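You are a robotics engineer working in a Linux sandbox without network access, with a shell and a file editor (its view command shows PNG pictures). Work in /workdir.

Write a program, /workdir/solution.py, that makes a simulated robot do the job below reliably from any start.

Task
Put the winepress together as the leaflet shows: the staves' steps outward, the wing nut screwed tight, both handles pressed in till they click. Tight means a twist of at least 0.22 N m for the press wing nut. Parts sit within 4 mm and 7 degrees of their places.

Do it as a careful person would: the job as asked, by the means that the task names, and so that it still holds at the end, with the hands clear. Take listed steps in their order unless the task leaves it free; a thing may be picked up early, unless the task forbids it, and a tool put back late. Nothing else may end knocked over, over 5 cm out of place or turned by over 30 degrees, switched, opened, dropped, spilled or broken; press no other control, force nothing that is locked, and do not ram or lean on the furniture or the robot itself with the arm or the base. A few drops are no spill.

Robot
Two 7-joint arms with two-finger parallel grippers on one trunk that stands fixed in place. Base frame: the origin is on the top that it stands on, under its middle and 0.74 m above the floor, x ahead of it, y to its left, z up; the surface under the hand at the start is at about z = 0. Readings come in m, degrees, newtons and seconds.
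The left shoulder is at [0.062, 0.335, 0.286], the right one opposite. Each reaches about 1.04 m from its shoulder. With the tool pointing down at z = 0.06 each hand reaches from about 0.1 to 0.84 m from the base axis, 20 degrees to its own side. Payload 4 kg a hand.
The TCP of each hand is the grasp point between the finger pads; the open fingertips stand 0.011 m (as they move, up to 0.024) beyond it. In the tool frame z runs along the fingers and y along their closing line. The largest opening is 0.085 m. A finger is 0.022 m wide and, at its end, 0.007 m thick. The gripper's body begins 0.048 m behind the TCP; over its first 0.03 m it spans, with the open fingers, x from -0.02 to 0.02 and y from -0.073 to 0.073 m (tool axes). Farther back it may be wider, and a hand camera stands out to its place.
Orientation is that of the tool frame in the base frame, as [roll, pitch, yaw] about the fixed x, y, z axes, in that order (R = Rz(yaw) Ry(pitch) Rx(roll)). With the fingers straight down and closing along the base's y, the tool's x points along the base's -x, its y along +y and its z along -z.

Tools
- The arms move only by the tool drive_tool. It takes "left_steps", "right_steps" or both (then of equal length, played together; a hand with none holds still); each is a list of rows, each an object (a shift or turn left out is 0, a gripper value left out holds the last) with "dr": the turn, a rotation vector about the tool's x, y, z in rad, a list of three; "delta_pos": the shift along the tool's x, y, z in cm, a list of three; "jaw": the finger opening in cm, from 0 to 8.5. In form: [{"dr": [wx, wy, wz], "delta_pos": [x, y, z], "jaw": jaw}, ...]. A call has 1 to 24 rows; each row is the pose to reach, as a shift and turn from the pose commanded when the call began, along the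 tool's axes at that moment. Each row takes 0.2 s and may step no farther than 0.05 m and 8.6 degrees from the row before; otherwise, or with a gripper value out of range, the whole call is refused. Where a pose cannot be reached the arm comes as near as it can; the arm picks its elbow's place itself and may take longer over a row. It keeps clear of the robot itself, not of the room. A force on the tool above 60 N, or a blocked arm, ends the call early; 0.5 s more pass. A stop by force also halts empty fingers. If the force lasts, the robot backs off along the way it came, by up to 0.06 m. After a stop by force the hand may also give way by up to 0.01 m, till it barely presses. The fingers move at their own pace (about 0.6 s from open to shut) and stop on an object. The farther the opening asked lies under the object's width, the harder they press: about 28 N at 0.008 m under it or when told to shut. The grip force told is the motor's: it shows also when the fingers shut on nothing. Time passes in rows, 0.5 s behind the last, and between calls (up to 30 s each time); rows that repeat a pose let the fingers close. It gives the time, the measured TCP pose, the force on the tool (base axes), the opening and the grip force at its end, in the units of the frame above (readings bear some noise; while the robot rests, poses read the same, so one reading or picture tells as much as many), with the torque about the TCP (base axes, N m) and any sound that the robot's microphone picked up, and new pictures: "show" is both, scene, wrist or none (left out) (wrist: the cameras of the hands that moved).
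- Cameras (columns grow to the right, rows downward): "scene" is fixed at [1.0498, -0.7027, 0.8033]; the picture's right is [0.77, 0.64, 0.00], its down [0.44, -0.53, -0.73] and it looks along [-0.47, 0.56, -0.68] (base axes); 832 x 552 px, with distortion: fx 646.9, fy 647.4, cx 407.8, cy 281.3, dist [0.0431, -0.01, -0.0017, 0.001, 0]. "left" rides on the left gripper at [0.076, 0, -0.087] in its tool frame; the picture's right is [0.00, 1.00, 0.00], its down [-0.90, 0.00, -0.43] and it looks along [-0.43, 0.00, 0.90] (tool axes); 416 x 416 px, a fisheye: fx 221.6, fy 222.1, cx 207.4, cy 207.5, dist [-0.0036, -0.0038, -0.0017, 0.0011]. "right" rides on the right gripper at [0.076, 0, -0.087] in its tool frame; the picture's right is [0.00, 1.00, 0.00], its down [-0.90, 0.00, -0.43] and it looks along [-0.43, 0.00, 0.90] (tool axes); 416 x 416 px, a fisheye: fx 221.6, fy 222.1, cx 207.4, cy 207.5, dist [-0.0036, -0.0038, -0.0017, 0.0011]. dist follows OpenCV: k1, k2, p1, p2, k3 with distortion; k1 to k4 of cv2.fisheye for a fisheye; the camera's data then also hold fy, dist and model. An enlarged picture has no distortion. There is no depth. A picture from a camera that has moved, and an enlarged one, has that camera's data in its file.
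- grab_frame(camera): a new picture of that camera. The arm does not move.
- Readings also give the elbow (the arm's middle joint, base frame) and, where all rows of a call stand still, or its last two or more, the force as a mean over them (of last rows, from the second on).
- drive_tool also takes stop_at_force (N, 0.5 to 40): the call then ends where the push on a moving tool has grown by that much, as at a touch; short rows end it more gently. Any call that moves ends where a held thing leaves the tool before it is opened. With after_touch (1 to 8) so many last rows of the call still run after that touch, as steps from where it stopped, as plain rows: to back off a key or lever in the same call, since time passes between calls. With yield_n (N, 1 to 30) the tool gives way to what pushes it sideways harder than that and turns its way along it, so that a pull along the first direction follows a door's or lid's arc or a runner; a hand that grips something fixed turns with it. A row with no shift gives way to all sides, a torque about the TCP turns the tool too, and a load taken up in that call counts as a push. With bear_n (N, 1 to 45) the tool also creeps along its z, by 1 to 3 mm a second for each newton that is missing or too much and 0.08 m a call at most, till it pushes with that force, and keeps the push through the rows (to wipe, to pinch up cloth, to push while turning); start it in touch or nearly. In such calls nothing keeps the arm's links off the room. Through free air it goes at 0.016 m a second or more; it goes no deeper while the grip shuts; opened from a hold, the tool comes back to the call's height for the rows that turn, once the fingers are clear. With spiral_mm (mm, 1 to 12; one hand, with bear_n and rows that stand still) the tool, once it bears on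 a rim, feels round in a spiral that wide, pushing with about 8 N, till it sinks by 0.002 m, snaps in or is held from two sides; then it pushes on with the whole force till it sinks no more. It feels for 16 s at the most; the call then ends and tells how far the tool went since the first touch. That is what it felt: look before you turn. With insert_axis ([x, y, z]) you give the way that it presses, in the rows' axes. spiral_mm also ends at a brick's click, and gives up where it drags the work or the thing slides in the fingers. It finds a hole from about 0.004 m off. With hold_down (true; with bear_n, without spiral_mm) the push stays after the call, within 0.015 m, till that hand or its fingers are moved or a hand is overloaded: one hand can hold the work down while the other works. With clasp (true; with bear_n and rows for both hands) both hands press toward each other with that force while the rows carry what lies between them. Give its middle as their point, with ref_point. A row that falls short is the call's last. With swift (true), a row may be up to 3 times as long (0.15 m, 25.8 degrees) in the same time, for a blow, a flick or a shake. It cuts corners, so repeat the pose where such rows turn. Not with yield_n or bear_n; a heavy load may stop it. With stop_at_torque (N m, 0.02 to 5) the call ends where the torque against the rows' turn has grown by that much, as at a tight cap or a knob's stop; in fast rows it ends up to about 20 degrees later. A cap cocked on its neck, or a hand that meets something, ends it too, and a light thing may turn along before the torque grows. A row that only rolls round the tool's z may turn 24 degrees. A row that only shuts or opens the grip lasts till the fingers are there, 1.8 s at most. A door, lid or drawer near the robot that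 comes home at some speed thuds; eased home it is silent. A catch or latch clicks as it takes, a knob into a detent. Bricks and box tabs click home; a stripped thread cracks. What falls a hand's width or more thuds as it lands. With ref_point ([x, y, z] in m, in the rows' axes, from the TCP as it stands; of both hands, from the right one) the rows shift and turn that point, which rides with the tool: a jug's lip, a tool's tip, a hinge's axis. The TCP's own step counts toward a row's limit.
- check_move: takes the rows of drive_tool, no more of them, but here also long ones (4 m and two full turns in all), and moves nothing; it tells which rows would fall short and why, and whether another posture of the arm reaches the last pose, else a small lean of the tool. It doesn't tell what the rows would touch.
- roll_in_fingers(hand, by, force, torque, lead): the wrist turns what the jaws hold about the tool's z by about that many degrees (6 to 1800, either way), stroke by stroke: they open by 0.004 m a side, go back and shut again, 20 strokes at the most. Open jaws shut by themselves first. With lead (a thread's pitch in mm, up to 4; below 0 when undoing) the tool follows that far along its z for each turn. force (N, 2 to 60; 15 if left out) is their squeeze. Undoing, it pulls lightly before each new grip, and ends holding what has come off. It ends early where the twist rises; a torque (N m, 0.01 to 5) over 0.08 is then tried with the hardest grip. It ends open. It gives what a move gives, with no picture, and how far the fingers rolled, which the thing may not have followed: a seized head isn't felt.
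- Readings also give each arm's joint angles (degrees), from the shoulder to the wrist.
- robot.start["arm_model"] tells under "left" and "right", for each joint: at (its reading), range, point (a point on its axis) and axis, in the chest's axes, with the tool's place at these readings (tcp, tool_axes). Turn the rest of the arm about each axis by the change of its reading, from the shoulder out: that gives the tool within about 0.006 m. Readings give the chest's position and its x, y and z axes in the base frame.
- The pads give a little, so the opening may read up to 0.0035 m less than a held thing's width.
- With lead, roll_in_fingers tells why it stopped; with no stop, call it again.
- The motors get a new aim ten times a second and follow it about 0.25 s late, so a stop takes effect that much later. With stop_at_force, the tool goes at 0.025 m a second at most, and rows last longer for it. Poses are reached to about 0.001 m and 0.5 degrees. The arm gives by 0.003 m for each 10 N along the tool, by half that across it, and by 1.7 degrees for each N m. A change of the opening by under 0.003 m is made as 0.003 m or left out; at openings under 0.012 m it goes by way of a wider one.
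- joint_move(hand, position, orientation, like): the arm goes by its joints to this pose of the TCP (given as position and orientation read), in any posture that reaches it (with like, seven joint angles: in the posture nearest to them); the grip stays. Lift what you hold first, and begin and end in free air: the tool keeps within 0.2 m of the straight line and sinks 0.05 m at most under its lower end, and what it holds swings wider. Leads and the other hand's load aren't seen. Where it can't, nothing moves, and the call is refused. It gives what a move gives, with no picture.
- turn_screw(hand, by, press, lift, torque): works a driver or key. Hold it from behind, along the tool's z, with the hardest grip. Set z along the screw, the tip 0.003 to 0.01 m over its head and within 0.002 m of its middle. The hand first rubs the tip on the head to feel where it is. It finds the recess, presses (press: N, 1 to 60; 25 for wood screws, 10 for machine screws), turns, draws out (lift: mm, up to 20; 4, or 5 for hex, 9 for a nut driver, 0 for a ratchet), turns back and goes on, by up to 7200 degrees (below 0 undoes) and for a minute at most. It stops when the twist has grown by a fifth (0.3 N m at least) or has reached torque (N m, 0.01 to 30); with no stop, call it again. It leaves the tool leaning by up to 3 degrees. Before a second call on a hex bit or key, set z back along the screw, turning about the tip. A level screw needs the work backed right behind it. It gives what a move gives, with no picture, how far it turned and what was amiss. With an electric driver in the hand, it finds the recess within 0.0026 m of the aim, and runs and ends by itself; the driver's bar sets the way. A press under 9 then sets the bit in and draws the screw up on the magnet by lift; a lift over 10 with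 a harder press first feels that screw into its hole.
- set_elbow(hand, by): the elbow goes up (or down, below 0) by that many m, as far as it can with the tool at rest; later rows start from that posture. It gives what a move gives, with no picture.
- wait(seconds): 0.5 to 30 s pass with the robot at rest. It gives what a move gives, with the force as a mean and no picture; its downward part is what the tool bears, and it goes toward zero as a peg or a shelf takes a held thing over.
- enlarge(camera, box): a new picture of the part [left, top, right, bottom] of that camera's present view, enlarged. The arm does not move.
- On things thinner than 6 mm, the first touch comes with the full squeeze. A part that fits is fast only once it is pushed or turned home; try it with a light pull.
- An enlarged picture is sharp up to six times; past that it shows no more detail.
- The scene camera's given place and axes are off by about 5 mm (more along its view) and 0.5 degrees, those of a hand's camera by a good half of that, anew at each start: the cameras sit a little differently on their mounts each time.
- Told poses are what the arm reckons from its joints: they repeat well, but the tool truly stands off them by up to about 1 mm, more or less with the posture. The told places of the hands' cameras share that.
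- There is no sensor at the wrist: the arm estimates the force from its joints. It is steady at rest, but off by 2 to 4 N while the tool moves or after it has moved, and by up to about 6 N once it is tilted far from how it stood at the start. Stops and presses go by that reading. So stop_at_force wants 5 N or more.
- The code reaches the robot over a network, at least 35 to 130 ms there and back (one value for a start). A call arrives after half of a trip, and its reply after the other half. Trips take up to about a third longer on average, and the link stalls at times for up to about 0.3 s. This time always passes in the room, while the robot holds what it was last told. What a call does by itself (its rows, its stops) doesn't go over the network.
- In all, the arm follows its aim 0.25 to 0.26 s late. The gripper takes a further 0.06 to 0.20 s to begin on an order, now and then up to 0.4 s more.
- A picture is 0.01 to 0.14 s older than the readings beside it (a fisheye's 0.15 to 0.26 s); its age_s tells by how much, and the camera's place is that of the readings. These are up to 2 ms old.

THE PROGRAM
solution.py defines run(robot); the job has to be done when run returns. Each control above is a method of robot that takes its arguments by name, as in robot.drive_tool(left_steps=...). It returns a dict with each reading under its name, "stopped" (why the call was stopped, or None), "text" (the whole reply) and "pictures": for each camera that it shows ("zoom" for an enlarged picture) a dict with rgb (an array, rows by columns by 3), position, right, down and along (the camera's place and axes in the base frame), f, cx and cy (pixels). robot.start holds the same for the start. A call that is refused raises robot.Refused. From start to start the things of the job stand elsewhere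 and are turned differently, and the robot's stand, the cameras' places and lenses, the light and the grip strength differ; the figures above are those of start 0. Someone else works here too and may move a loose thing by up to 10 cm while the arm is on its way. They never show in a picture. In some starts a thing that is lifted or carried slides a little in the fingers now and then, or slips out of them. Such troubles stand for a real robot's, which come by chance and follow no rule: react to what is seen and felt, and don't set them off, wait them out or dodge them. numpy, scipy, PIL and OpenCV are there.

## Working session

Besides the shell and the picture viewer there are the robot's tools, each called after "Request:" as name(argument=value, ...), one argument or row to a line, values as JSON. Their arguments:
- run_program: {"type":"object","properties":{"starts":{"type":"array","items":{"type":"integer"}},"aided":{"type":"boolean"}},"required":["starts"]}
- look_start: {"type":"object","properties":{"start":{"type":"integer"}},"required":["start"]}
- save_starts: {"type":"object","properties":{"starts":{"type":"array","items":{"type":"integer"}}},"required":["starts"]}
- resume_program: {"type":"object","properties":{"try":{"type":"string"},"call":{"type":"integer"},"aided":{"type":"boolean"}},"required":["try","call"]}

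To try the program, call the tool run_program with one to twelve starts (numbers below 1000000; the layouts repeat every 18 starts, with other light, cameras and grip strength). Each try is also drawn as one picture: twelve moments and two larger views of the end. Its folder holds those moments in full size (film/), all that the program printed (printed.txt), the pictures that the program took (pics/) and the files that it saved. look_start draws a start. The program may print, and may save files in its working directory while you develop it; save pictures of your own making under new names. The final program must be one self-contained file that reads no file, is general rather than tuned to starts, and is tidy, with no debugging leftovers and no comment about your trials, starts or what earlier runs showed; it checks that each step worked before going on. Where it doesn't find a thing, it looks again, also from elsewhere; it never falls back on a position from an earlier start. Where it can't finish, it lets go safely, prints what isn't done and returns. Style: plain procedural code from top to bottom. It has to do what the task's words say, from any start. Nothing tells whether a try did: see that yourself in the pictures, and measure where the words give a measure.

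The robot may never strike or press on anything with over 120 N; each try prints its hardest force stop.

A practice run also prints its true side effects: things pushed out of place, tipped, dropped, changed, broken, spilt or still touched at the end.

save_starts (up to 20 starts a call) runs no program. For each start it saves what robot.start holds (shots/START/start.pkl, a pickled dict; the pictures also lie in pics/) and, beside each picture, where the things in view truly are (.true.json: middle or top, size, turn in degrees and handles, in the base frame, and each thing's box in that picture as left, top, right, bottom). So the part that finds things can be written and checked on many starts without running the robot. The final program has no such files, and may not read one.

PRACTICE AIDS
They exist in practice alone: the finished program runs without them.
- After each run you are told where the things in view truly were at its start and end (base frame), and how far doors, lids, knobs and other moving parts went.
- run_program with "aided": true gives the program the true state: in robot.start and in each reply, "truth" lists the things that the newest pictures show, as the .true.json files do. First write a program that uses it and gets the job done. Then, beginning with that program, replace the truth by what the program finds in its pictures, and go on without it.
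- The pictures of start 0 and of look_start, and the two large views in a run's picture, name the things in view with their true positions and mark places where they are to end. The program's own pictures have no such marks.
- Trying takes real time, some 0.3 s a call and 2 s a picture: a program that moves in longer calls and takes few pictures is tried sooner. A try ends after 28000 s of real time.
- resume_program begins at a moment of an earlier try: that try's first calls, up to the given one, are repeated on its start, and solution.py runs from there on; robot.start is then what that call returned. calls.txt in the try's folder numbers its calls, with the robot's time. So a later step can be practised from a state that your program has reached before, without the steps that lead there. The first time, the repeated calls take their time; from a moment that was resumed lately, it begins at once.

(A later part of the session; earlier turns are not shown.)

```bash
cd /workdir/dev; cat h_task.py
```

```text
# ---------------------------------------------------------------- taking and setting down

def lower(hand, goal):
    """Feels its way to a pose, slowly at both ends; tells whether it got there without a touch."""
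    poses = between(hand, ARM[hand]['aim'], goal, 2.5 * MM)
    if len(poses) > 10:
        poses = poses[:6] + poses[6:-3:4] + poses[-3:]
    return not drive(hand, poses, stop_at_force=8)['stopped']


def way_out(body):
    """The level shift that brings a part on the table out from under the stand's rim."""
    points = points_of(body) - the_stand()['pose'][:3, 3]
    nearest = min(points * (1, 1, 0) + X * (points[:, 2:] > 0.025), key=np.linalg.norm)
    return unit(nearest) * max(0, 0.095 - np.linalg.norm(nearest))


def take(plan, picky):
    """Grips a part and lifts it; tells whether it is held. With picky, one that has slid down is put back."""
    hand, body, start = plan['hand'], plan['body'], plan['start']
    arm, lay, name = ARM[hand], body['pose'], NAME[body['kind']]
    BOTCHED.append(start)
    travel(hand, shifted(start, 0.025 * upward(start)), plan['jaw'])
    if not lower(hand, start):
        start = shifted(start, upward(start) * (tool(hand) - start)[2, 3])
        if distance(tool(hand)[:3, 3], plan['start'][:3, 3]) > 3 * MM:
            raise Trouble(f'the fingers met something on their way to the {name}')
    set_jaw(hand, 0)
    if abs(opening(hand) - plan['width']) > 4 * MM:
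        set_jaw(hand, max(plan['jaw'], opening(hand) + 8 * MM))
        raise Trouble(f'the fingers missed the {name}')
    BOTCHED.pop()
    arm.update(held=body, grip=inverse(start) @ lay, width=opening(hand))
    EMPTIED.add(body.pop('holder', None))
    out = way_out(body)
    if out.any():
        start, lay = shifted(start, out), shifted(lay, out)
        lower(hand, shifted(start, MM * Z))
    go(hand, shifted(arm['aim'], LIFT * Z), step=0.01)
    pinched = carry(inverse(arm['grip']), 0.018 * Z)
    if not watch(hand, (hand, 'scene')):
        MISTAKEN.append((body['kind'], middle_of(body) - LIFT * Z))
        lower(hand, start)
        let_go(hand, plan['jaw'])
        raise Trouble(f'the fingers hold something other than the {name}')
    sunk = (carry(tool(hand), 0.018 * Z) - carry(body['pose'], pinched))[2]
    if picky and sunk > 5 * MM and not has_turned(lay, body['pose']):
        lower(hand, shifted(start, (sunk - MM) * Z))
        if tool(hand)[2, 3] - start[2, 3] - sunk < 3 * MM:
            let_go(hand, plan['jaw'])
            body['pose'] = lay
            return False
        go(hand, shifted(start, (LIFT + sunk) * Z), step=0.01)
    return True


def let_go(hand, jaw):
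    ARM[hand]['held'] = None
    set_jaw(hand, jaw)
    go(hand, eased(hand, shifted(ARM[hand]['aim'], 0.04 * upward(ARM[hand]['aim']))))


def play_in_fingers(hand, slack):
    """The spread of a held part's pose: it can slide along the pads and swivel between them."""
    axes = tool(hand)[:3, :3]
    lever = ARM[hand]['held']['pose'][:3, 3] - carry(tool(hand), 0.018 * Z)
    spread = np.diag([1.5 * MM * slack, 0.7 * MM, MM * slack, 0.5 * DEG, 3 * DEG * slack, 0.7 * DEG])
    effect = np.block([[axes, np.cross(axes.T, lever).T], [np.zeros((3, 3)), axes]]) @ spread
    return effect @ effect.T


def slid_poses(hand, views):
    """The likeliest poses that a held part may have come to by sliding and swivelling in the fingers."""
    body, pads = ARM[hand]['held'], tool(hand) @ frame(0.018 * Z)
    twins, found = [body['pose']], []
    if body['kind'] == 'stave' and any(view['camera'] == hand for view in views):
        twins.append(body['pose'] @ upright((-6.2 * MM, 0, 0), np.pi))
    for twin in twins:
        poses = [turned_about(pads[:3, 3], pads[:3, 1] * angle * DEG, twin) for angle in range(-30, 31, 3)]
        found += likeliest(views, body, poses, lattice(15 * MM * pads[:3, 0], 15 * MM * pads[:3, 2]))
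    return found


def watch(hand, cameras, target=None):
    """Sees how a held part sits in the fingers and, given a point on the press, where the press stands.

    Tells whether the part could be made out.
    """
    body = ARM[hand]['held']
    around = [] if target is None else [target + 0.045 * way for way in (X, -X, Y, -Y, -Z)]
    views = [look(camera, np.vstack([extent(body)] + around), 15 * MM) for camera in cameras]
    part = refit(views, body, [body['pose']], play_in_fingers(hand, 1), FINE)
    if part['support'] < 0.85:
        moved = refit(views, body, slid_poses(hand, views), play_in_fingers(hand, 2), FINE)
        if moved['support'] > part['support'] + 0.05 and evidence(moved) > evidence(part):
            part = moved
    if target is not None:
        fit_with_press(views, body, part)
    if part['support'] > 0.55:
        body['pose'] = part['pose']
        ARM[hand]['grip'] = inverse(tool(hand)) @ part['pose']
        TINT.setdefault(body['kind'], tint(views, body))
    return part['support'] > 0.55


def fit_with_press(views, body, part):
    """Fits part, a copy of the body, together with the press, and notes where the press stands."""
    stand = the_stand()
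    press = dict(stand, freedom=FLAT * (0.4, 0.4, 30, 1, 1, 0.15))
    fit(views, [part, press], FINE, all_but(body, stand), nudged=True)
    if press['support'] < 0.45:
        raise Trouble('the press is not where it was')
    move_press(upright(press['pose'][:3, 3] * (1, 1, 0), yaw_of(press['pose'])))
    part['pose'] = shifted(part['pose'], -Z * press['pose'][2, 3])


def has_turned(planned, pose):
    return np.linalg.norm(turn_vector(inverse(planned) @ pose)) > 30 * DEG


def set_down(hand, goals):
    """Puts a held part down on a mat, at the easiest of the goals; tells whether it could."""
    arm = ARM[hand]
    for _ in range(3):
        choice = best_goal(hand, goals, 0.01)
        if not choice:
            break
        planned = choice[0] @ inverse(arm['grip'])
        travel(hand, shifted(planned, 0.03 * Z))
        watch(hand, (hand, 'scene'))
        end = choice[0] @ inverse(arm['grip'])
        if not has_turned(planned, end):
            go(hand, shifted(end, 0.012 * Z))
            lower(hand, shifted(end, -1.5 * MM * Z))
            let_go(hand, choice[1])
            return True
    return False


def put_aside(hand):
    body = ARM[hand]['held']
    if not any(set_down(hand, goals) for goals in layovers(body)):
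        raise Trouble(f'there is no room to put the {NAME[body["kind"]]} down')


# ---------------------------------------------------------------- building the press

ORDER = ['stave'] * 10 + ['wide', 'narrow', 'plate', 'block', 'block', 'collar', 'nut', 'handle', 'handle']
# Heights over the table: where a part comes to rest when it is put on, and where it first meets the press.
SEAT = dict(wide=76 * MM, narrow=114 * MM, plate=54.5 * MM, block=99.5 * MM, collar=149.5 * MM, nut=169.8 * MM)
NUT_SEAT = 158.4 * MM
MOUTH = dict(stave=SOCKET_TOP, wide=STAVE_TOP, narrow=STAVE_TOP, handle=NUT_SEAT + 15.8 * MM)
NUT_PITCH = 1.75 * MM
TIGHT = 0.55


def nut_holes(place):
    return [place @ frame((x * MM, 0, 5.9 * MM)) for x in (-46, 46)]


def free_seats(kind):
    """The poses, in the stand's frame, that are free for a part of this kind."""
    if kind == 'stave':
        places = [spin @ frame((SOCKET_RADIUS, 0, SOCKET_FLOOR)) for spin in spins(360, 36)]
    elif kind == 'handle':
        places = nut_holes(fitted('nut')[0])
    else:
        places = [frame(Z * (SEAT[kind] + 25 * MM * len(fitted(kind))))]
    return [p for p in places if all(distance(p[:3, 3], q[:3, 3]) > 0.015 for q in fitted(kind))]


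def seats(kind):
    """The poses that the next part of a kind may take, and how far above them it enters the press."""
    places = [the_stand()['pose'] @ place for place in free_seats(kind)]
    if kind == 'stave':
        shoulder = ARM[hand_for(np.mean([middle_of(b) for b in known('stave')], 0))]['shoulder']
        places = [max(places, key=lambda place: distance(place[:3, 3], shoulder))]
    goals = [upright(p[:3, 3], yaw_of(p)) @ spin for p in places for spin in spins(360, SYMMETRY[kind])]
    return goals, MOUTH.get(kind, SPINDLE_TOP) - goals[0][2, 3]


def claim_seat(body):
    """If a loose part has come to lie in a seat of its own, it stays there."""
    pose = inverse(the_stand()['pose']) @ body['pose']
    for place in [] if the_stand().get('jammed') else free_seats(body['kind']):
        seat = place if body['kind'] == 'stave' else upright(place[:3, 3], yaw_of(pose))
        if distance(seat[:3, 3], pose[:3, 3]) < 3 * MM and np.linalg.norm(turn_vector(inverse(seat) @ pose)) < 6 * DEG:
            body['seat'] = seat
            raise Trouble(f'the {NAME[body["kind"]]} has dropped into its place')


def cost_from(body, pose, goals, entry):
    """What it would cost to take a body to one of the goals if it lay at this pose."""
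    now, body['pose'] = body['pose'], pose
    plan = best_plan([body], goals, entry)
    body['pose'] = now
    return plan['cost'] if plan else np.inf


def choose(bodies):
    """A plan for one of the bodies: straight to its seat or, if that is too awkward, to a layover; or None."""
    seat_poses, entry = seats(bodies[0]['kind'])
    plan = best_plan(bodies, seat_poses, entry + 7 * MM)
    for body in bodies[:2]:
        goals, height, onward = seat_poses, entry + 7 * MM, 0
        for poses in layovers(body) if not plan or plan['cost'] > 4 else ():
            costs = np.array([cost_from(body, pose, goals, height) for pose in poses] + [np.inf])
            goals = [pose for pose, cost in zip(poses, costs) if cost < costs.min() + 0.7]
            height, onward = 0.01, onward + costs.min() + 0.7
            relay = best_plan([body], goals, height)
            if relay and (not plan or relay['cost'] + onward < plan['cost']):
                plan = dict(relay, layovers=goals, cost=relay['cost'] + onward)
    return plan


def plan_take(kind):
    """Picks the next part of a kind, a stray one first if it is within easy reach, looks at it and plans its grip."""
    if kind in missing():
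        search(kind)
        for body in known(kind):
            claim_seat(body)
    studied = [body for body in known(kind) if askew(body)]
    for body in studied:
        study(body)
        claim_seat(body)
    strays = [body for body in known(kind) if 'holder' not in body]
    plan = choose(strays) if strays else None
    if len(strays) < len(known(kind)) and (not plan or plan['cost'] > 15):
        plan = choose([body for body in known(kind) if 'holder' in body]) or plan
    if plan and not any(plan['body'] is body for body in studied):
        hand, body = plan['hand'], plan['body']
        travel(hand, lookout(hand, body, yaw_and_lean(hand, plan['start'])[0]), plan['jaw'])
        place, seen = middle_of(body), sight(hand, body)
        if 'holder' in body and not MISTAKEN and (not seen or distance(place, middle_of(body)) > 4 * MM):
            MISTAKEN.append((kind, place))
            survey()
            raise Trouble('the rack may have moved')
        if not seen:
            study(body)
        plan = choose([body])
    if not plan:
        for body in strays:
            MISTAKEN.append((kind, middle_of(body)))
            forget(body)
        raise Trouble(f'no grip was found for the {NAME[kind]}')
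    return plan


def fetch(kind):
    """Gets a part into a hand, gripped so that it can go to its seat; gives the hand."""
    for hand in HANDS:
        if ARM[hand]['held']:
            return hand
    for attempt in range(6):
        plan = plan_take(kind)
        if not take(plan, attempt < 2):
            continue
        if 'layovers' not in plan:
            return plan['hand']
        if not set_down(plan['hand'], plan['layovers']):
            put_aside(plan['hand'])
    raise Trouble(f'the {NAME[kind]} could not be gripped the right way')


def push_in(hand, end, slack):
    """Lowers the held part to the tool pose end, feeling round if it catches twice; tells whether it got there."""
    arm = ARM[hand]
    lower(hand, shifted(end, -2 * MM * Z))
    if tool(hand)[2, 3] - end[2, 3] > slack:
        lower(hand, shifted(end, -2 * MM * Z))
    if tool(hand)[2, 3] - end[2, 3] > slack:
        drive(hand, [arm['aim']] * 2, bear_n=8, spiral_mm=4, insert_axis=(-arm['aim'][2, :3]).tolist())
        if tool(hand)[2, 3] - end[2, 3] > 2 * MM:
            lower(hand, shifted(arm['aim'], Z * (end[2, 3] - 2 * MM - arm['aim'][2, 3])))
    return tool(hand)[2, 3] - end[2, 3] < slack


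def insert(hand):
    """Puts the held part into its seat and lets it go; from then on it rides with the press."""
    arm, stand = ARM[hand], the_stand()
    kind = arm['held']['kind']
    goals, entry = seats(kind)
    choice = best_goal(hand, goals, entry + 7 * MM)
    if not choice:
        put_aside(hand)
        raise Trouble(f'the {NAME[kind]} sat awry in the fingers')
    seat, jaw = inverse(stand['pose']) @ choice[0], choice[1]

    def above(height):
        pose = shifted(stand['pose'] @ seat @ inverse(arm['grip']), Z * (entry + height))
        if strain(hand, pose) > 1 or has_turned(planned, pose):
            raise Trouble(f'the {NAME[kind]} has turned in the fingers')
        return pose

    planned, mouth = choice[0] @ inverse(arm['grip']), choice[0][:3, 3] + Z * entry
    make_room(hand, above(7 * MM))
    cross(hand, above(7 * MM))
    watch(hand, ('scene', other(hand)), mouth)
    for attempt in range(3):
        plumb(hand, above(7 * MM))
        if not watch(hand, CAMERAS if attempt or kind in HOOPS + ('handle',) else (hand, 'scene'), mouth):
            raise Trouble(f'the {NAME[kind]} cannot be made out in the fingers')
        go(hand, above(3.5 * MM))
        if push_in(hand, release_pose(stand['pose'] @ seat, arm['grip']), min(5 * MM, entry / 2)):
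            arm['held']['seat'] = seat
            return let_go(hand, jaw)
    raise Trouble(f'the {NAME[kind]} would not go in')


def seen_seated(body, cameras, heights):
    """Whether these cameras show a part in its seat, a stave with its steps outward; heights (mm) are first guesses."""
    stand = the_stand()
    body['pose'] = stand['pose'] @ body['seat']
    views = [look(camera, extent(body), 20 * MM) for camera in cameras]
    flips = spins(360, 180 if body['kind'] == 'stave' else 360)
    poses = [shifted(body['pose'], Z * height * MM) @ flip for height in heights for flip in flips]
    part = refit(views, body, poses, LOOSE * (0.4, 0.4, 0.7, 0.3, 0.3, 0.2), FINE)
    fit_with_press(views, body, part)
    body['pose'] = part['pose']
    miss = inverse(stand['pose'] @ body['seat']) @ part['pose']
    near = np.linalg.norm(miss[:3, 3]) < (5.5 if body['kind'] == 'handle' else 3.3) * MM
    return near and tilt_of(miss) < 5 * DEG and miss[0, 0] > 0 and part['support'] > 0.55


def check_seat(body):
    """Makes sure by sight that a part sits in its seat; if it does not, it counts as loose again."""
    hand = min(HANDS, key=lambda h: distance(tool(h)[:3, 3], middle_of(body)))
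    if not seen_seated(body, (hand, 'scene'), [0]):
        review_press()
        if not seen_seated(body, CAMERAS, range(0, 41, 4)):
            del body['seat']
            raise Trouble(f'the {NAME[body["kind"]]} is not seated')


def twist(hand):
    return READ[hand + '_torque'][2]


def turn_nut(hand, angle, step, **options):
    """Turns the gripped nut clockwise by rows of step; tells whether the torque stopped it."""
    start = ARM[hand]['aim']
    turns = np.arange(step, angle + DEG / 2, step)
    poses = [start @ frame(Z * a * NUT_PITCH / (2 * np.pi), turn(Z * a)) for a in turns]
    return bool(drive(hand, poses, **options)['stopped'])


def tighten(hand, angle):
    """Turns the nut slowly, through about the angle at most; tells whether it got tight."""
    end = yaw_and_lean(hand, tool(hand))[0] - angle
    while yaw_and_lean(hand, tool(hand))[0] > end:
        if turn_nut(hand, 20 * DEG, DEG, stop_at_torque=0.35) or twist(hand) > 0.35:
            for _ in range(7):
                drive(hand, [ARM[hand]['aim'] @ frame(rotation=turn(Z * 0.8 * DEG))] * 3)
                if twist(hand) > TIGHT and act('wait', seconds=0.5) and twist(hand) > TIGHT:
                    return True
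    return False


def see_nut(views, nut):
    """Sees how far the nut has turned and sunk; a handle that sits in it goes along."""
    freedom = np.array([MM, MM, MM, 0.01, 0.01, 0.2])
    part = refit(views, nut, [nut['pose']], freedom)
    if part['support'] < 0.8:
        part = refit(views, nut, [nut['pose'] @ spin for spin in spins(180, 12)], freedom)
    fit_with_press(views, nut, part)
    if part['support'] < 0.5:
        raise Trouble('the wing nut is not to be seen')
    nut['pose'] = upright(part['pose'][:3, 3], yaw_of(part['pose']))
    holes = nut_holes(inverse(the_stand()['pose']) @ nut['pose'])
    for handle in known('handle'):
        if 'seat' in handle:
            handle['seat'] = min(holes, key=lambda hole: distance(hole[:3, 3], handle['seat'][:3, 3]))
            handle['pose'] = the_stand()['pose'] @ handle['seat']


def screw_nut(nut):
    """Runs the nut down by half turns, gripping its hub between the wings, and tightens it."""
    hand = min(HANDS, key=lambda h: strain(h, pointing(nut['pose'][:3, 3] + 0.05 * Z, 0)) + 0.1 * (h != 'left'))
    stopped = False
    for _ in range(26):
        hub = nut['pose'][:3, 3] + 26.5 * MM * Z
        ahead = bearing(hand, pointing(hub, 0))
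        wings = 60 * DEG + wrap(yaw_of(nut['pose']) - ahead - 60 * DEG, np.pi)
        start = pointing(hub, ahead + wings)
        travel(hand, shifted(start, 0.012 * Z), 44 * MM)
        if not lower(hand, start):
            raise Trouble('the fingers came down on the wing nut')
        set_jaw(hand, 0)
        if abs(opening(hand) - 32 * MM) > 2.5 * MM:
            set_jaw(hand, opening(hand) + 10 * MM)
            raise Trouble('the fingers missed the hub of the wing nut')
        angle = min(180 * DEG, wings + 90 * DEG)
        if stopped or nut['pose'][2, 3] < NUT_SEAT + 1.5 * MM:
            tight, stopped = tighten(hand, angle - 10 * DEG), False
        else:
            tight, stopped = False, turn_nut(hand, angle, 10 * DEG, stop_at_torque=0.6)
        nut['pose'] = shifted(tool(hand), -26.5 * MM * Z) @ frame(rotation=DOWN) @ upright((0, 0, 0), 24 * DEG * tight)
        set_jaw(hand, 44 * MM)
        go(hand, shifted(ARM[hand]['aim'], 0.03 * Z))
        see_nut([look(hand, extent(nut)), look('scene', extent(the_stand()))], nut)
        if tight and nut['pose'][2, 3] < NUT_SEAT + 1.5 * MM:
            return
    raise Trouble('the wing nut did not get tight')


def press_handle(handle):
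    """Presses a handle home with the shut fingers, harder step by step till it clicks."""
    top = carry(handle['pose'], 51.5 * MM * Z)
    hand = min(HANDS, key=lambda h: distance(ARM[h]['shoulder'], top) + 0.1 * (ARM[h]['aim'][2, 3] > 0.4))
    pose = eased(hand, pointing(top + 0.05 * Z, bearing(hand, pointing(top, 0))))
    pose = frame(top + 5 * MM * Z, pose[:3, :3]) @ frame(-Z * fingertip(0))
    travel(hand, shifted(pose, 0.015 * Z), 0)
    go(hand, pose)
    idle = force(hand)[2]
    for depth in np.arange(3, 60, 2.5) * MM:
        clicked = 'snap' in HEARD
        reply = drive(hand, [shifted(pose, -Z * depth)] * 3)
        if clicked or reply['stopped'] or force(hand)[2] - idle > 50 or tool(hand)[2, 3] < pose[2, 3] - 0.011:
            break
    go(hand, shifted(pose, 0.015 * Z), step=0.015)
    if 'snap' not in HEARD:
        raise Trouble('the handle did not click')


def press_model(lean=0.0):
    """The stand with the fitted parts on it, the staves leaning inward by an angle."""
    model = MODEL['stand']
    for kind, place in FITTED:
        model = joined(model, MODEL[kind], place @ frame(rotation=turn(-Y * lean * (kind == 'stave'))))
    return model


def make_fast(body):
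    """From now on a part counts as a piece of the press."""
    stand = the_stand()
    forget(body)
    FITTED.append((body['kind'], inverse(stand['pose']) @ body['pose']))
    stand['model'] = press_model()


def unfasten(count):
    """The parts that were fitted after the first count are merely seated again; gives them."""
    stand = the_stand()
    parts = [dict(new_body(kind, stand['pose'] @ place), seat=place, checked=True, pressed=True)
             for kind, place in FITTED[count:]]
    WORLD.extend(parts)
    del FITTED[count:]
    stand['model'] = press_model()
    return parts


def review_press():
    """Steps back and looks at the press; a nut that has turned since it was tightened is to be tightened again."""
    withdraw()
    views, stand = find_press(), the_stand()
    if ORDER[len(FITTED)] in HOOPS + ('plate',):
        straight, leaning = (support(views, dict(stand, model=press_model(lean)))[0] for lean in (0, 2.3 * DEG))
        stand['jammed'] = leaning > straight + 0.05
    parts = unfasten(ORDER.index('nut'))
    for nut in known('nut'):
        if nut.get('checked'):
            see_nut(views, nut)
            if parts and abs(wrap(yaw_of(nut['pose']) - yaw_of(stand['pose'] @ nut['seat']), np.pi)) > 1.5 * DEG:
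                raise Trouble('the wing nut has turned since it was tightened')
    for part in parts:
        part['pose'] = stand['pose'] @ part['seat']
        make_fast(part)


def free_staves():
    """Takes the hoops off again if one was knocked off its steps and jams the staves inward."""
    stand = the_stand()
    while stand.get('jammed'):
        kind = ORDER[len(FITTED)]
        WORLD[:] = [new_body(kind, body['pose']) if 'seat' in body else body for body in WORLD]
        put_aside(fetch(kind))
        if kind == 'wide':
            stand['jammed'] = False
        else:
            unfasten(len(FITTED) - 1)


def add_part(kind):
    """Brings the next part to its place on the press and makes it fast."""
    if not any('seat' in body for body in known(kind)):
        hand = fetch(kind)
        HEARD.clear()
        insert(hand)
    body = next(body for body in known(kind) if 'seat' in body)
    if not body.get('checked'):
        check_seat(body)
        body['checked'] = True
    if kind == 'nut':
        screw_nut(body)
    if kind == 'handle':
        if not body.get('pressed') and 'snap' not in HEARD:
            press_handle(body)
        review_press()
    make_fast(body)


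def build(count):
    """Adds parts till so many are fitted; after a mishap it steps back, looks at the press again and tries anew."""
    MISTAKEN.clear()
    BOTCHED.clear()
    for attempt in range(12):
        try:
            if attempt:
                review_press()
            for hand in HANDS:
                if ARM[hand]['held'] and (attempt % 3 == 2 or ARM[hand]['held']['kind'] != ORDER[len(FITTED)]):
                    put_aside(hand)
            if attempt % 4 == 3 and not any(ARM[hand]['held'] or 'seat' in body for hand in HANDS for body in WORLD):
                survey()
            free_staves()
            while len(FITTED) < count:
                add_part(ORDER[len(FITTED)])
            return
        except Trouble as trouble:
            print(f'Trying again: {trouble}.')
    raise Trouble(f'the {NAME[ORDER[len(FITTED)]]} could not be fitted')


def run(robot):
    connect(robot)
    try:
        rise()
        calibrate()
        survey()
        for count in range(1, len(ORDER) + 1):
            build(count)
    except (Trouble, Lost, robot.Refused) as trouble:
        left = [NAME[kind] for kind in ORDER[len(FITTED):]]
        print(f'Stopped: {trouble}. Not done: {", ".join(left)}.')
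    for hand in HANDS:
        try:
            if ARM[hand]['held']:
                put_aside(hand)
            go_home(hand)
        except (Trouble, robot.Refused) as trouble:
            print(f'The {hand} hand could not be cleared: {trouble}.')
```

```bash
cd /workdir/dev; cat g_plan.py
```

```text
# ---------------------------------------------------------------- planning grips and ways

# Where a part can be pinched: the point between the pads, the heading of the closing line in degrees,
# the width there, how far the fingertips reach beyond the point (mm), and a cost for poorer pinches.
PINCHES = dict(stave=[((-3.1, 0, 86), 0, 10.75, 6, 0), ((-3.1, 0, 86), 90, 24, 10, 1.4),
                      ((-1.65, 0, 62), 0, 13.7, 8, 2), ((-1.65, 0, 62), 90, 24, 8, 2),
                      ((0, 0, 16), 0, 17, 8, 2.5), ((0, 0, 16), 90, 24, 8, 2.5)],
               wide=[((79, 0, 7), 90, 13.4, 5.5, 0)], narrow=[((76.5, 0, 7), 90, 13.8, 5.5, 0)],
               plate=[((0, 0, 41), 0, 30, 5, 0)], block=[((0, 0, 18), 0, 43.5, 6, 0)],
               collar=[((0, 0, 4.5), 0, 38, 3, 0)], nut=[((0, 0, 10), 90, 32, 7, 0)],
               handle=[((0, 0, 38), 90, 21.5, 9, 0), ((0, 0, 47), 90, 20, 9, 0.5), ((0, 0, 28), 90, 20, 9, 0.5),
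                       ((0, 0, 10), 90, 17.8, 7, 1)])
SYMMETRY = dict(stave=360, wide=180, narrow=180, plate=30, block=90, collar=30, nut=180, handle=30)
# A thin part slips away unless the fingertips come right down beside it.
SHALLOW_COST = dict(collar=12)
MOST_LEAN = 58 * DEG
LIFT = 32 * MM


def lean_of(pose):
    return angle_between(pose[:3, 2], -Z)


def upward(pose):
    """The way nearest to straight up that runs along the pads."""
    return unit(Z - pose[2, 1] * pose[:3, 1])


def erect(body):
    return tilt_of(body['pose']) < 30 * DEG


def obstacles(hand, *spared):
    """The solids that this hand has to keep clear of, apart from the table and the mats."""
    solids = placed(hand_boxes(opening(other(hand))), aside(other(hand)))
    for body in all_but(ARM[hand]['held'], *spared):
        solids += raised_solids(body)
    return solids


def grasps(body):
    """The ways to take a part as it lies: the tool's pose, the part's width there, and a cost."""
    kind, pose = body['kind'], body['pose']
    if kind == 'handle' and not erect(body):
        side = unit(np.cross(Z, pose[:3, 2]))
        pose = frame(pose[:3, 3], np.column_stack([np.cross(side, pose[:3, 2]), side, pose[:3, 2]]))
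    slants = np.arange(-24, 25, 12) if erect(body) else np.arange(-120, 121, 7.5)
    flips = spins(360, 180 if SYMMETRY[kind] > 90 or not erect(body) else 360)
    for point, closing, width, beyond, cost in PINCHES[kind]:
        corners = skin(hand_boxes(width * MM) + hand_boxes((width + 12) * MM)[:4], 1.0)
        for spin in spins(360, SYMMETRY[kind]):
            pinch = pose @ spin @ upright(np.multiply(point, MM), (closing - 90) * DEG)
            for slant in slants * DEG:
                depth = (beyond - 11 * abs(np.sin(slant)) * erect(body)) * MM - fingertip(width * MM)
                start = pinch @ frame(rotation=turn(Y * slant) @ DOWN) @ frame(Z * depth)
                for flip in flips if lean_of(start) < MOST_LEAN else ():
                    least = max(0, 1.3 * MM - headroom(carry(start @ flip, corners), 2 * MM))
                    for rise in np.arange(least, 9 * MM, 9 * MM if erect(body) else 4 * MM):
                        shallow = rise / 0.012
                        if erect(body):
                            shallow = (shallow + abs(slant)) * SHALLOW_COST.get(kind, 1)
                        yield shifted(start, Z * rise) @ flip, width * MM, cost + shallow


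def awkward(hand, pose):
    """The cost of a pose for the arm: its strain, the tool's lean and the last joint's turn."""
    load = strain(hand, pose)
    if load > 0.9 or lean_of(pose) > MOST_LEAN:
        return np.inf
    yaw = wrap(yaw_and_lean(hand, pose)[0] - bearing(hand, pose))
    return 1.5 * load ** 2 + 1.1 * lean_of(pose) + 0.05 * yaw ** 2


def arm_room(hand, pose, solids):
    """How far the arm's two long links stay from the solids with the tool at a pose."""
    shoulder, wrist = ARM[hand]['shoulder'], wrist_of(pose)
    slope = posture(hand, pose)[0][1] * DEG
    elbow = shoulder + UPPER_ARM * (np.sin(slope) * level(bearing(hand, pose)) + np.cos(slope) * Z)
    return gap(np.vstack([np.linspace(elbow, end, 16) for end in (shoulder, wrist)]), solids, 0.1) - 0.06


def crowding(hand, pose, width, solids):
    """The cost of the hand's nearness to things at a pose, and the opening to use there."""
    closed = gap(carry(pose, hand_points(width)), solids, min(6 * MM, arm_room(hand, pose, solids)))
    choices = []
    for spare, cost in ((12 * MM, 0), (6 * MM, 0.2)):
        cloud = carry(pose, hand_points(width + spare))
        room = gap(cloud + 0.02 * upward(pose), solids, gap(cloud, solids, closed))
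        cost += np.interp(room / MM, (-7, -3, -0.7, 0, 2.5, 6), (20, 9, 5, 0.8, 0.3, 0), left=np.inf)
        choices.append((cost, width + spare))
    return min(choices)


def sheltered(points):
    """Whether any of the points lies under the leaflet's sloping sheet."""
    for leaflet in known('leaflet'):
        x, y, z = carry(inverse(leaflet['pose']), points).T
        if np.any((np.abs(y) < 0.225) & (x > -0.17) & (z < -1.65 * x)):
            return True
    return False


def way_round(hand, pose, points, solids):
    """The nearest pose out from under the leaflet that a level move reaches freely; or None."""
    if not sheltered(carry(pose, points)):
        return pose
    for length in np.arange(0.015, 0.2, 0.015):
        for angle in np.arange(0, 360, 30) * DEG:
            way = [shifted(pose, step * level(angle)) for step in np.arange(length, -MM, -0.015)]
            if not sheltered(carry(way[0], points)) and all(
                    strain(hand, p) < 1 and gap(carry(p, points), solids, arm_room(hand, p, solids)) > 0 for p in way):
                return way[0]
    return None


def release_pose(goal, grip):
    """Where the tool lets go: at the goal, or as much higher as the spindle keeps the palm."""
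    pose = goal @ inverse(grip)
    if distance(pose[:2, 3], the_stand()['pose'][:2, 3]) < 25 * MM:
        return shifted(pose, Z * max(0, SPINDLE_TOP - 44 * MM - pose[2, 3]))
    return pose


def ways_to(hand, grip, goals, entry):
    """The goals that a hand can serve with this grip, each with the cost for the arm."""
    for goal in goals:
        end = goal @ inverse(grip)
        if lean_of(end) < MOST_LEAN:
            yield awkward(hand, shifted(end, Z * entry)) + 0.5 * lean_of(end), goal


def hindrance(take, solids):
    """The cost of a grip's way round the leaflet; it is infinite without one, or if the part would meet the palm."""
    lifted = shifted(take['start'], LIFT * Z)
    gate = way_round(take['hand'], lifted, hand_points(take['jaw']), solids)
    if gate is None or gap(carry(take['grip'], take['body']['model']['points']), hand_boxes(take['width'])[10:]) < 0:
        return np.inf
    return 20 * distance(gate[:3, 3], lifted[:3, 3])


def best_plan(bodies, goals, entry):
    """The easiest way to take one of the bodies to one of the goals, entering from so high above; or None."""
    options = []
    for body in bodies:
        for start, width, cost in grasps(body):
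            grip = inverse(start) @ body['pose']
            repeats = [distance(start[:3, 3], p[:3, 3]) < 0.015 and start[:3, 2] @ p[:3, 2] > 0.95 for p in BOTCHED]
            cost += 3 * sum(repeats)
            for hand in HANDS:
                first = cost + awkward(hand, start) + (0.4 + 5 * abs(start[1, 3])) * (hand != hand_for(start[:3, 3]))
                if first < np.inf:
                    now = ARM[hand]['aim']
                    first += 0.1 * angle_between(now[:3, 0], start[:3, 0]) + 0.5 * distance(now[:3, 3], start[:3, 3])
                    take = dict(hand=hand, body=body, start=start, width=width, grip=grip)
                    options += [(first + last, take, goal) for last, goal in ways_to(hand, grip, goals, entry)]
    best, least, around = None, np.inf, {}
    for cost, take, goal in sorted(options, key=lambda option: option[0])[:4000]:
        if cost >= least:
            break
        key = take['hand'], id(take['body'])
        if key not in around:
            around[key] = obstacles(take['hand'], take['body'])
        if 'jaw' not in take:
            take['crowding'], take['jaw'] = crowding(take['hand'], take['start'], take['width'], around[key])
            if take['crowding'] < np.inf:
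                take['crowding'] += hindrance(take, around[key])
        if cost + take['crowding'] < least:
            end = release_pose(goal, take['grip'])
            cost += take['crowding'] + crowding(take['hand'], end, take['width'], around[key])[0]
            if cost < least:
                best, least = dict(take, goal=goal, cost=cost), cost
    return best


def best_goal(hand, goals, entry):
    """The easiest goal for the part that a hand holds, and the opening that lets it go there; or None."""
    grip, solids = ARM[hand]['grip'], obstacles(hand)
    best, least = None, np.inf
    for cost, goal in sorted(ways_to(hand, grip, goals, entry), key=lambda way: way[0]):
        if cost < least:
            tight, jaw = crowding(hand, release_pose(goal, grip), ARM[hand]['width'], solids)
            if cost + tight < least:
                best, least = (goal, jaw), cost + tight
    return best


def free_spots(body, rest):
    """On each mat, the two poses like rest that leave most room round a part."""
    solids = [solid for rival in all_but(body) for solid in raised_solids(rival)]
    points = carry(rest, body['model']['points'][::2])
    points = np.vstack([points[::3], points * (1, 1, 0) + 5 * MM * Z])
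    found = []
    for mat in known('mat', 'rack'):
        x, y = mat['model']['solids'][0]['reach'][:2] - np.abs(points[:, :2]).max(0) - 0.02
        spots = carry(mat['pose'], [(s, t, MAT_TOP) for s in np.linspace(-x, x, 11) for t in np.linspace(-y, y, 11)])
        room = np.array([gap(spot + points, solids, 0.05) for spot in spots])
        for _ in range(2):
            best = np.argmax(room - 0.1 * np.linalg.norm(spots - middle_of(body), axis=1) - (room < 4 * MM))
            found += [shifted(rest, spots[best])] * int(room[best] >= 4 * MM)
            room[np.linalg.norm(spots - spots[best], axis=1) < 0.06] = -1
    return found


def layovers(body):
    """Lists of poses in which a part may be set down to take it anew: standing, and lying most nearly as it is."""
    kind = body['kind']
    rests = [frame()] * (kind != 'handle')
    lying = [(84, 0)] if kind == 'handle' else [rest[:2] for rest in FALLEN.get(kind, []) if not erect(body)]
    if lying:
        rests.append(max((resting(kind, *rest) for rest in lying), key=lambda rest: rest[2, :3] @ body['pose'][2, :3]))
    return [[pose for spin in spins(360, 40) for pose in free_spots(body, spin @ rest)] for rest in rests]


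def lookout(hand, body, yaw):
    """A tool pose from which the hand's camera sees the whole of a part, in front of the fingers."""
    points = points_of(body) - middle_of(body)
    place = middle_of(body) + (points @ level(yaw)).min() * level(yaw) + (points[:, 2].max() + 0.06) * Z
    pose, solids = eased(hand, pointing(place, yaw)), obstacles(hand)
    while pose[2, 3] < 0.35 and not is_clear(hand, pose, hand_points(0.04), solids):
        pose = raised(hand, pose, pose[2, 3] + 0.015)
    return pose


def vantages(hand, body):
    """Tool poses from which the hand's camera has a free view of a part: three well apart, and one side-on."""
    middle, solids = middle_of(body), obstacles(hand, body)
    ahead = bearing(hand, pointing(middle, 0))
    close = [lookout(hand, body, ahead + side * DEG) for side in (-70, 0, 70)]
    slanted = [eased(hand, aiming(hand, middle, ahead + side * DEG, tilt * DEG, 0.28))
               for tilt in (0, 20, -20, -45, -65, 32) for side in range(-120, 121, 30)]
    poses = close + [p for p in slanted if strain(hand, p) < 0.8 and is_clear(hand, p, hand_points(0.04), solids)]
    poses = [p for p in poses if hidden(points_of(body), eye_of(hand, p)[:3, 3], solids).mean() < 0.35] or close
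    sights, chosen = np.array([unit(eye_of(hand, pose)[:3, 3] - middle) for pose in poses]), []
    for k, sight_line in enumerate(sights):
        if len(chosen) < 3 and np.all(sights[chosen] @ sight_line < np.cos(15 * DEG)):
            chosen.append(k)
    side_on = np.abs(sights @ body['pose'][:3, 1]).argmax()
    return [poses[k] for k in sorted({*chosen, side_on})]


def raised(hand, pose, height):
    return eased(hand, shifted(pose, Z * (height - pose[2, 3])))


def column(hand, pose, height):
    """Poses straight above or below a pose, as far as a height."""
    count = int(np.ceil(abs(height - pose[2, 3]) / 0.04))
    return [raised(hand, pose, z) for z in np.linspace(pose[2, 3], height, count + 1)[1:]]


def make_room(hand, goal):
    """Sends the other hand home or, if this hand is or will be near there, farther aside."""
    rival = other(hand)
    way = [ARM[hand]['aim']] + between(hand, ARM[hand]['aim'], goal)
    places = np.vstack([carry(pose, [(0, 0, 0), (0.04, 0, -0.1), (0, 0, -0.31)]) for pose in way])
    near = (places[:, 1] * np.sign(ARM[rival]['shoulder'][1])).max() > 0.16
    berth = aside(rival) if near else home(rival)
    if distance(tool(rival)[:3, 3], berth[:3, 3]) > 0.02:
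        cross(rival, berth)
        plumb(rival, berth)


def is_clear(hand, pose, points, solids):
    cloud = carry(pose, points)
    return (cloud[:, 2].min() > 0.02 and gap(cloud, solids, 0.013) > 0.012 and arm_room(hand, pose, solids) > 0
            and not sheltered(cloud))


def cross(hand, goal, jaw=None):
    """Crosses over to the goal's place, high enough to clear everything; a held part is kept low while it can be."""
    arm, solids = ARM[hand], obstacles(hand)
    points, height, foresight = hand_points(max(opening(hand), jaw or 0)), arm['aim'][2, 3], 0.1
    if arm['held']:
        points = np.vstack([points, carry(arm['grip'], arm['held']['model']['points'][::2])])
    else:
        height, foresight = max(height, goal[2, 3]), np.inf
    gate = way_round(hand, arm['aim'], points, solids)
    if gate is not None:
        go(hand, gate, step=0.01)
    way = [arm['aim']] + between(hand, arm['aim'], goal, 0.02)
    while len(way) > 1:
        free = sum(distance(pose[:2, 3], way[0][:2, 3]) < foresight for pose in way)
        while height < 0.45 and not all(is_clear(hand, raised(hand, p, height), points, solids) for p in way[:free]):
            height += 0.015
        while free < len(way) and is_clear(hand, raised(hand, way[free], height), points, solids):
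            free += 1
        go(hand, *column(hand, arm['aim'], height))
        go(hand, raised(hand, way[free - 1], height), jaw=jaw)
        way = way[free - 1:]


def plumb(hand, goal):
    """Goes straight up or down to a pose."""
    go(hand, *column(hand, goal, ARM[hand]['aim'][2, 3])[-2::-1], goal)


def travel(hand, goal, jaw=None):
    """Comes down on a pose from above or, if that lies under the leaflet, from the side."""
    gate = way_round(hand, goal, hand_points(jaw or opening(hand)), obstacles(hand))
    if gate is None:
        raise Trouble('the leaflet is in the way')
    make_room(hand, gate)
    cross(hand, gate, jaw)
    plumb(hand, gate)
    if gate is not goal:
        go(hand, goal, step=0.01)


def go_home(hand):
    if distance(tool(hand)[:3, 3], home(hand)[:3, 3]) > 0.005:
        travel(hand, home(hand))


def withdraw():
    for hand in sorted(HANDS, key=lambda h: tool(h)[2, 3]):
        ARM[hand]['aim'] = tool(hand)
        go_home(hand)
```

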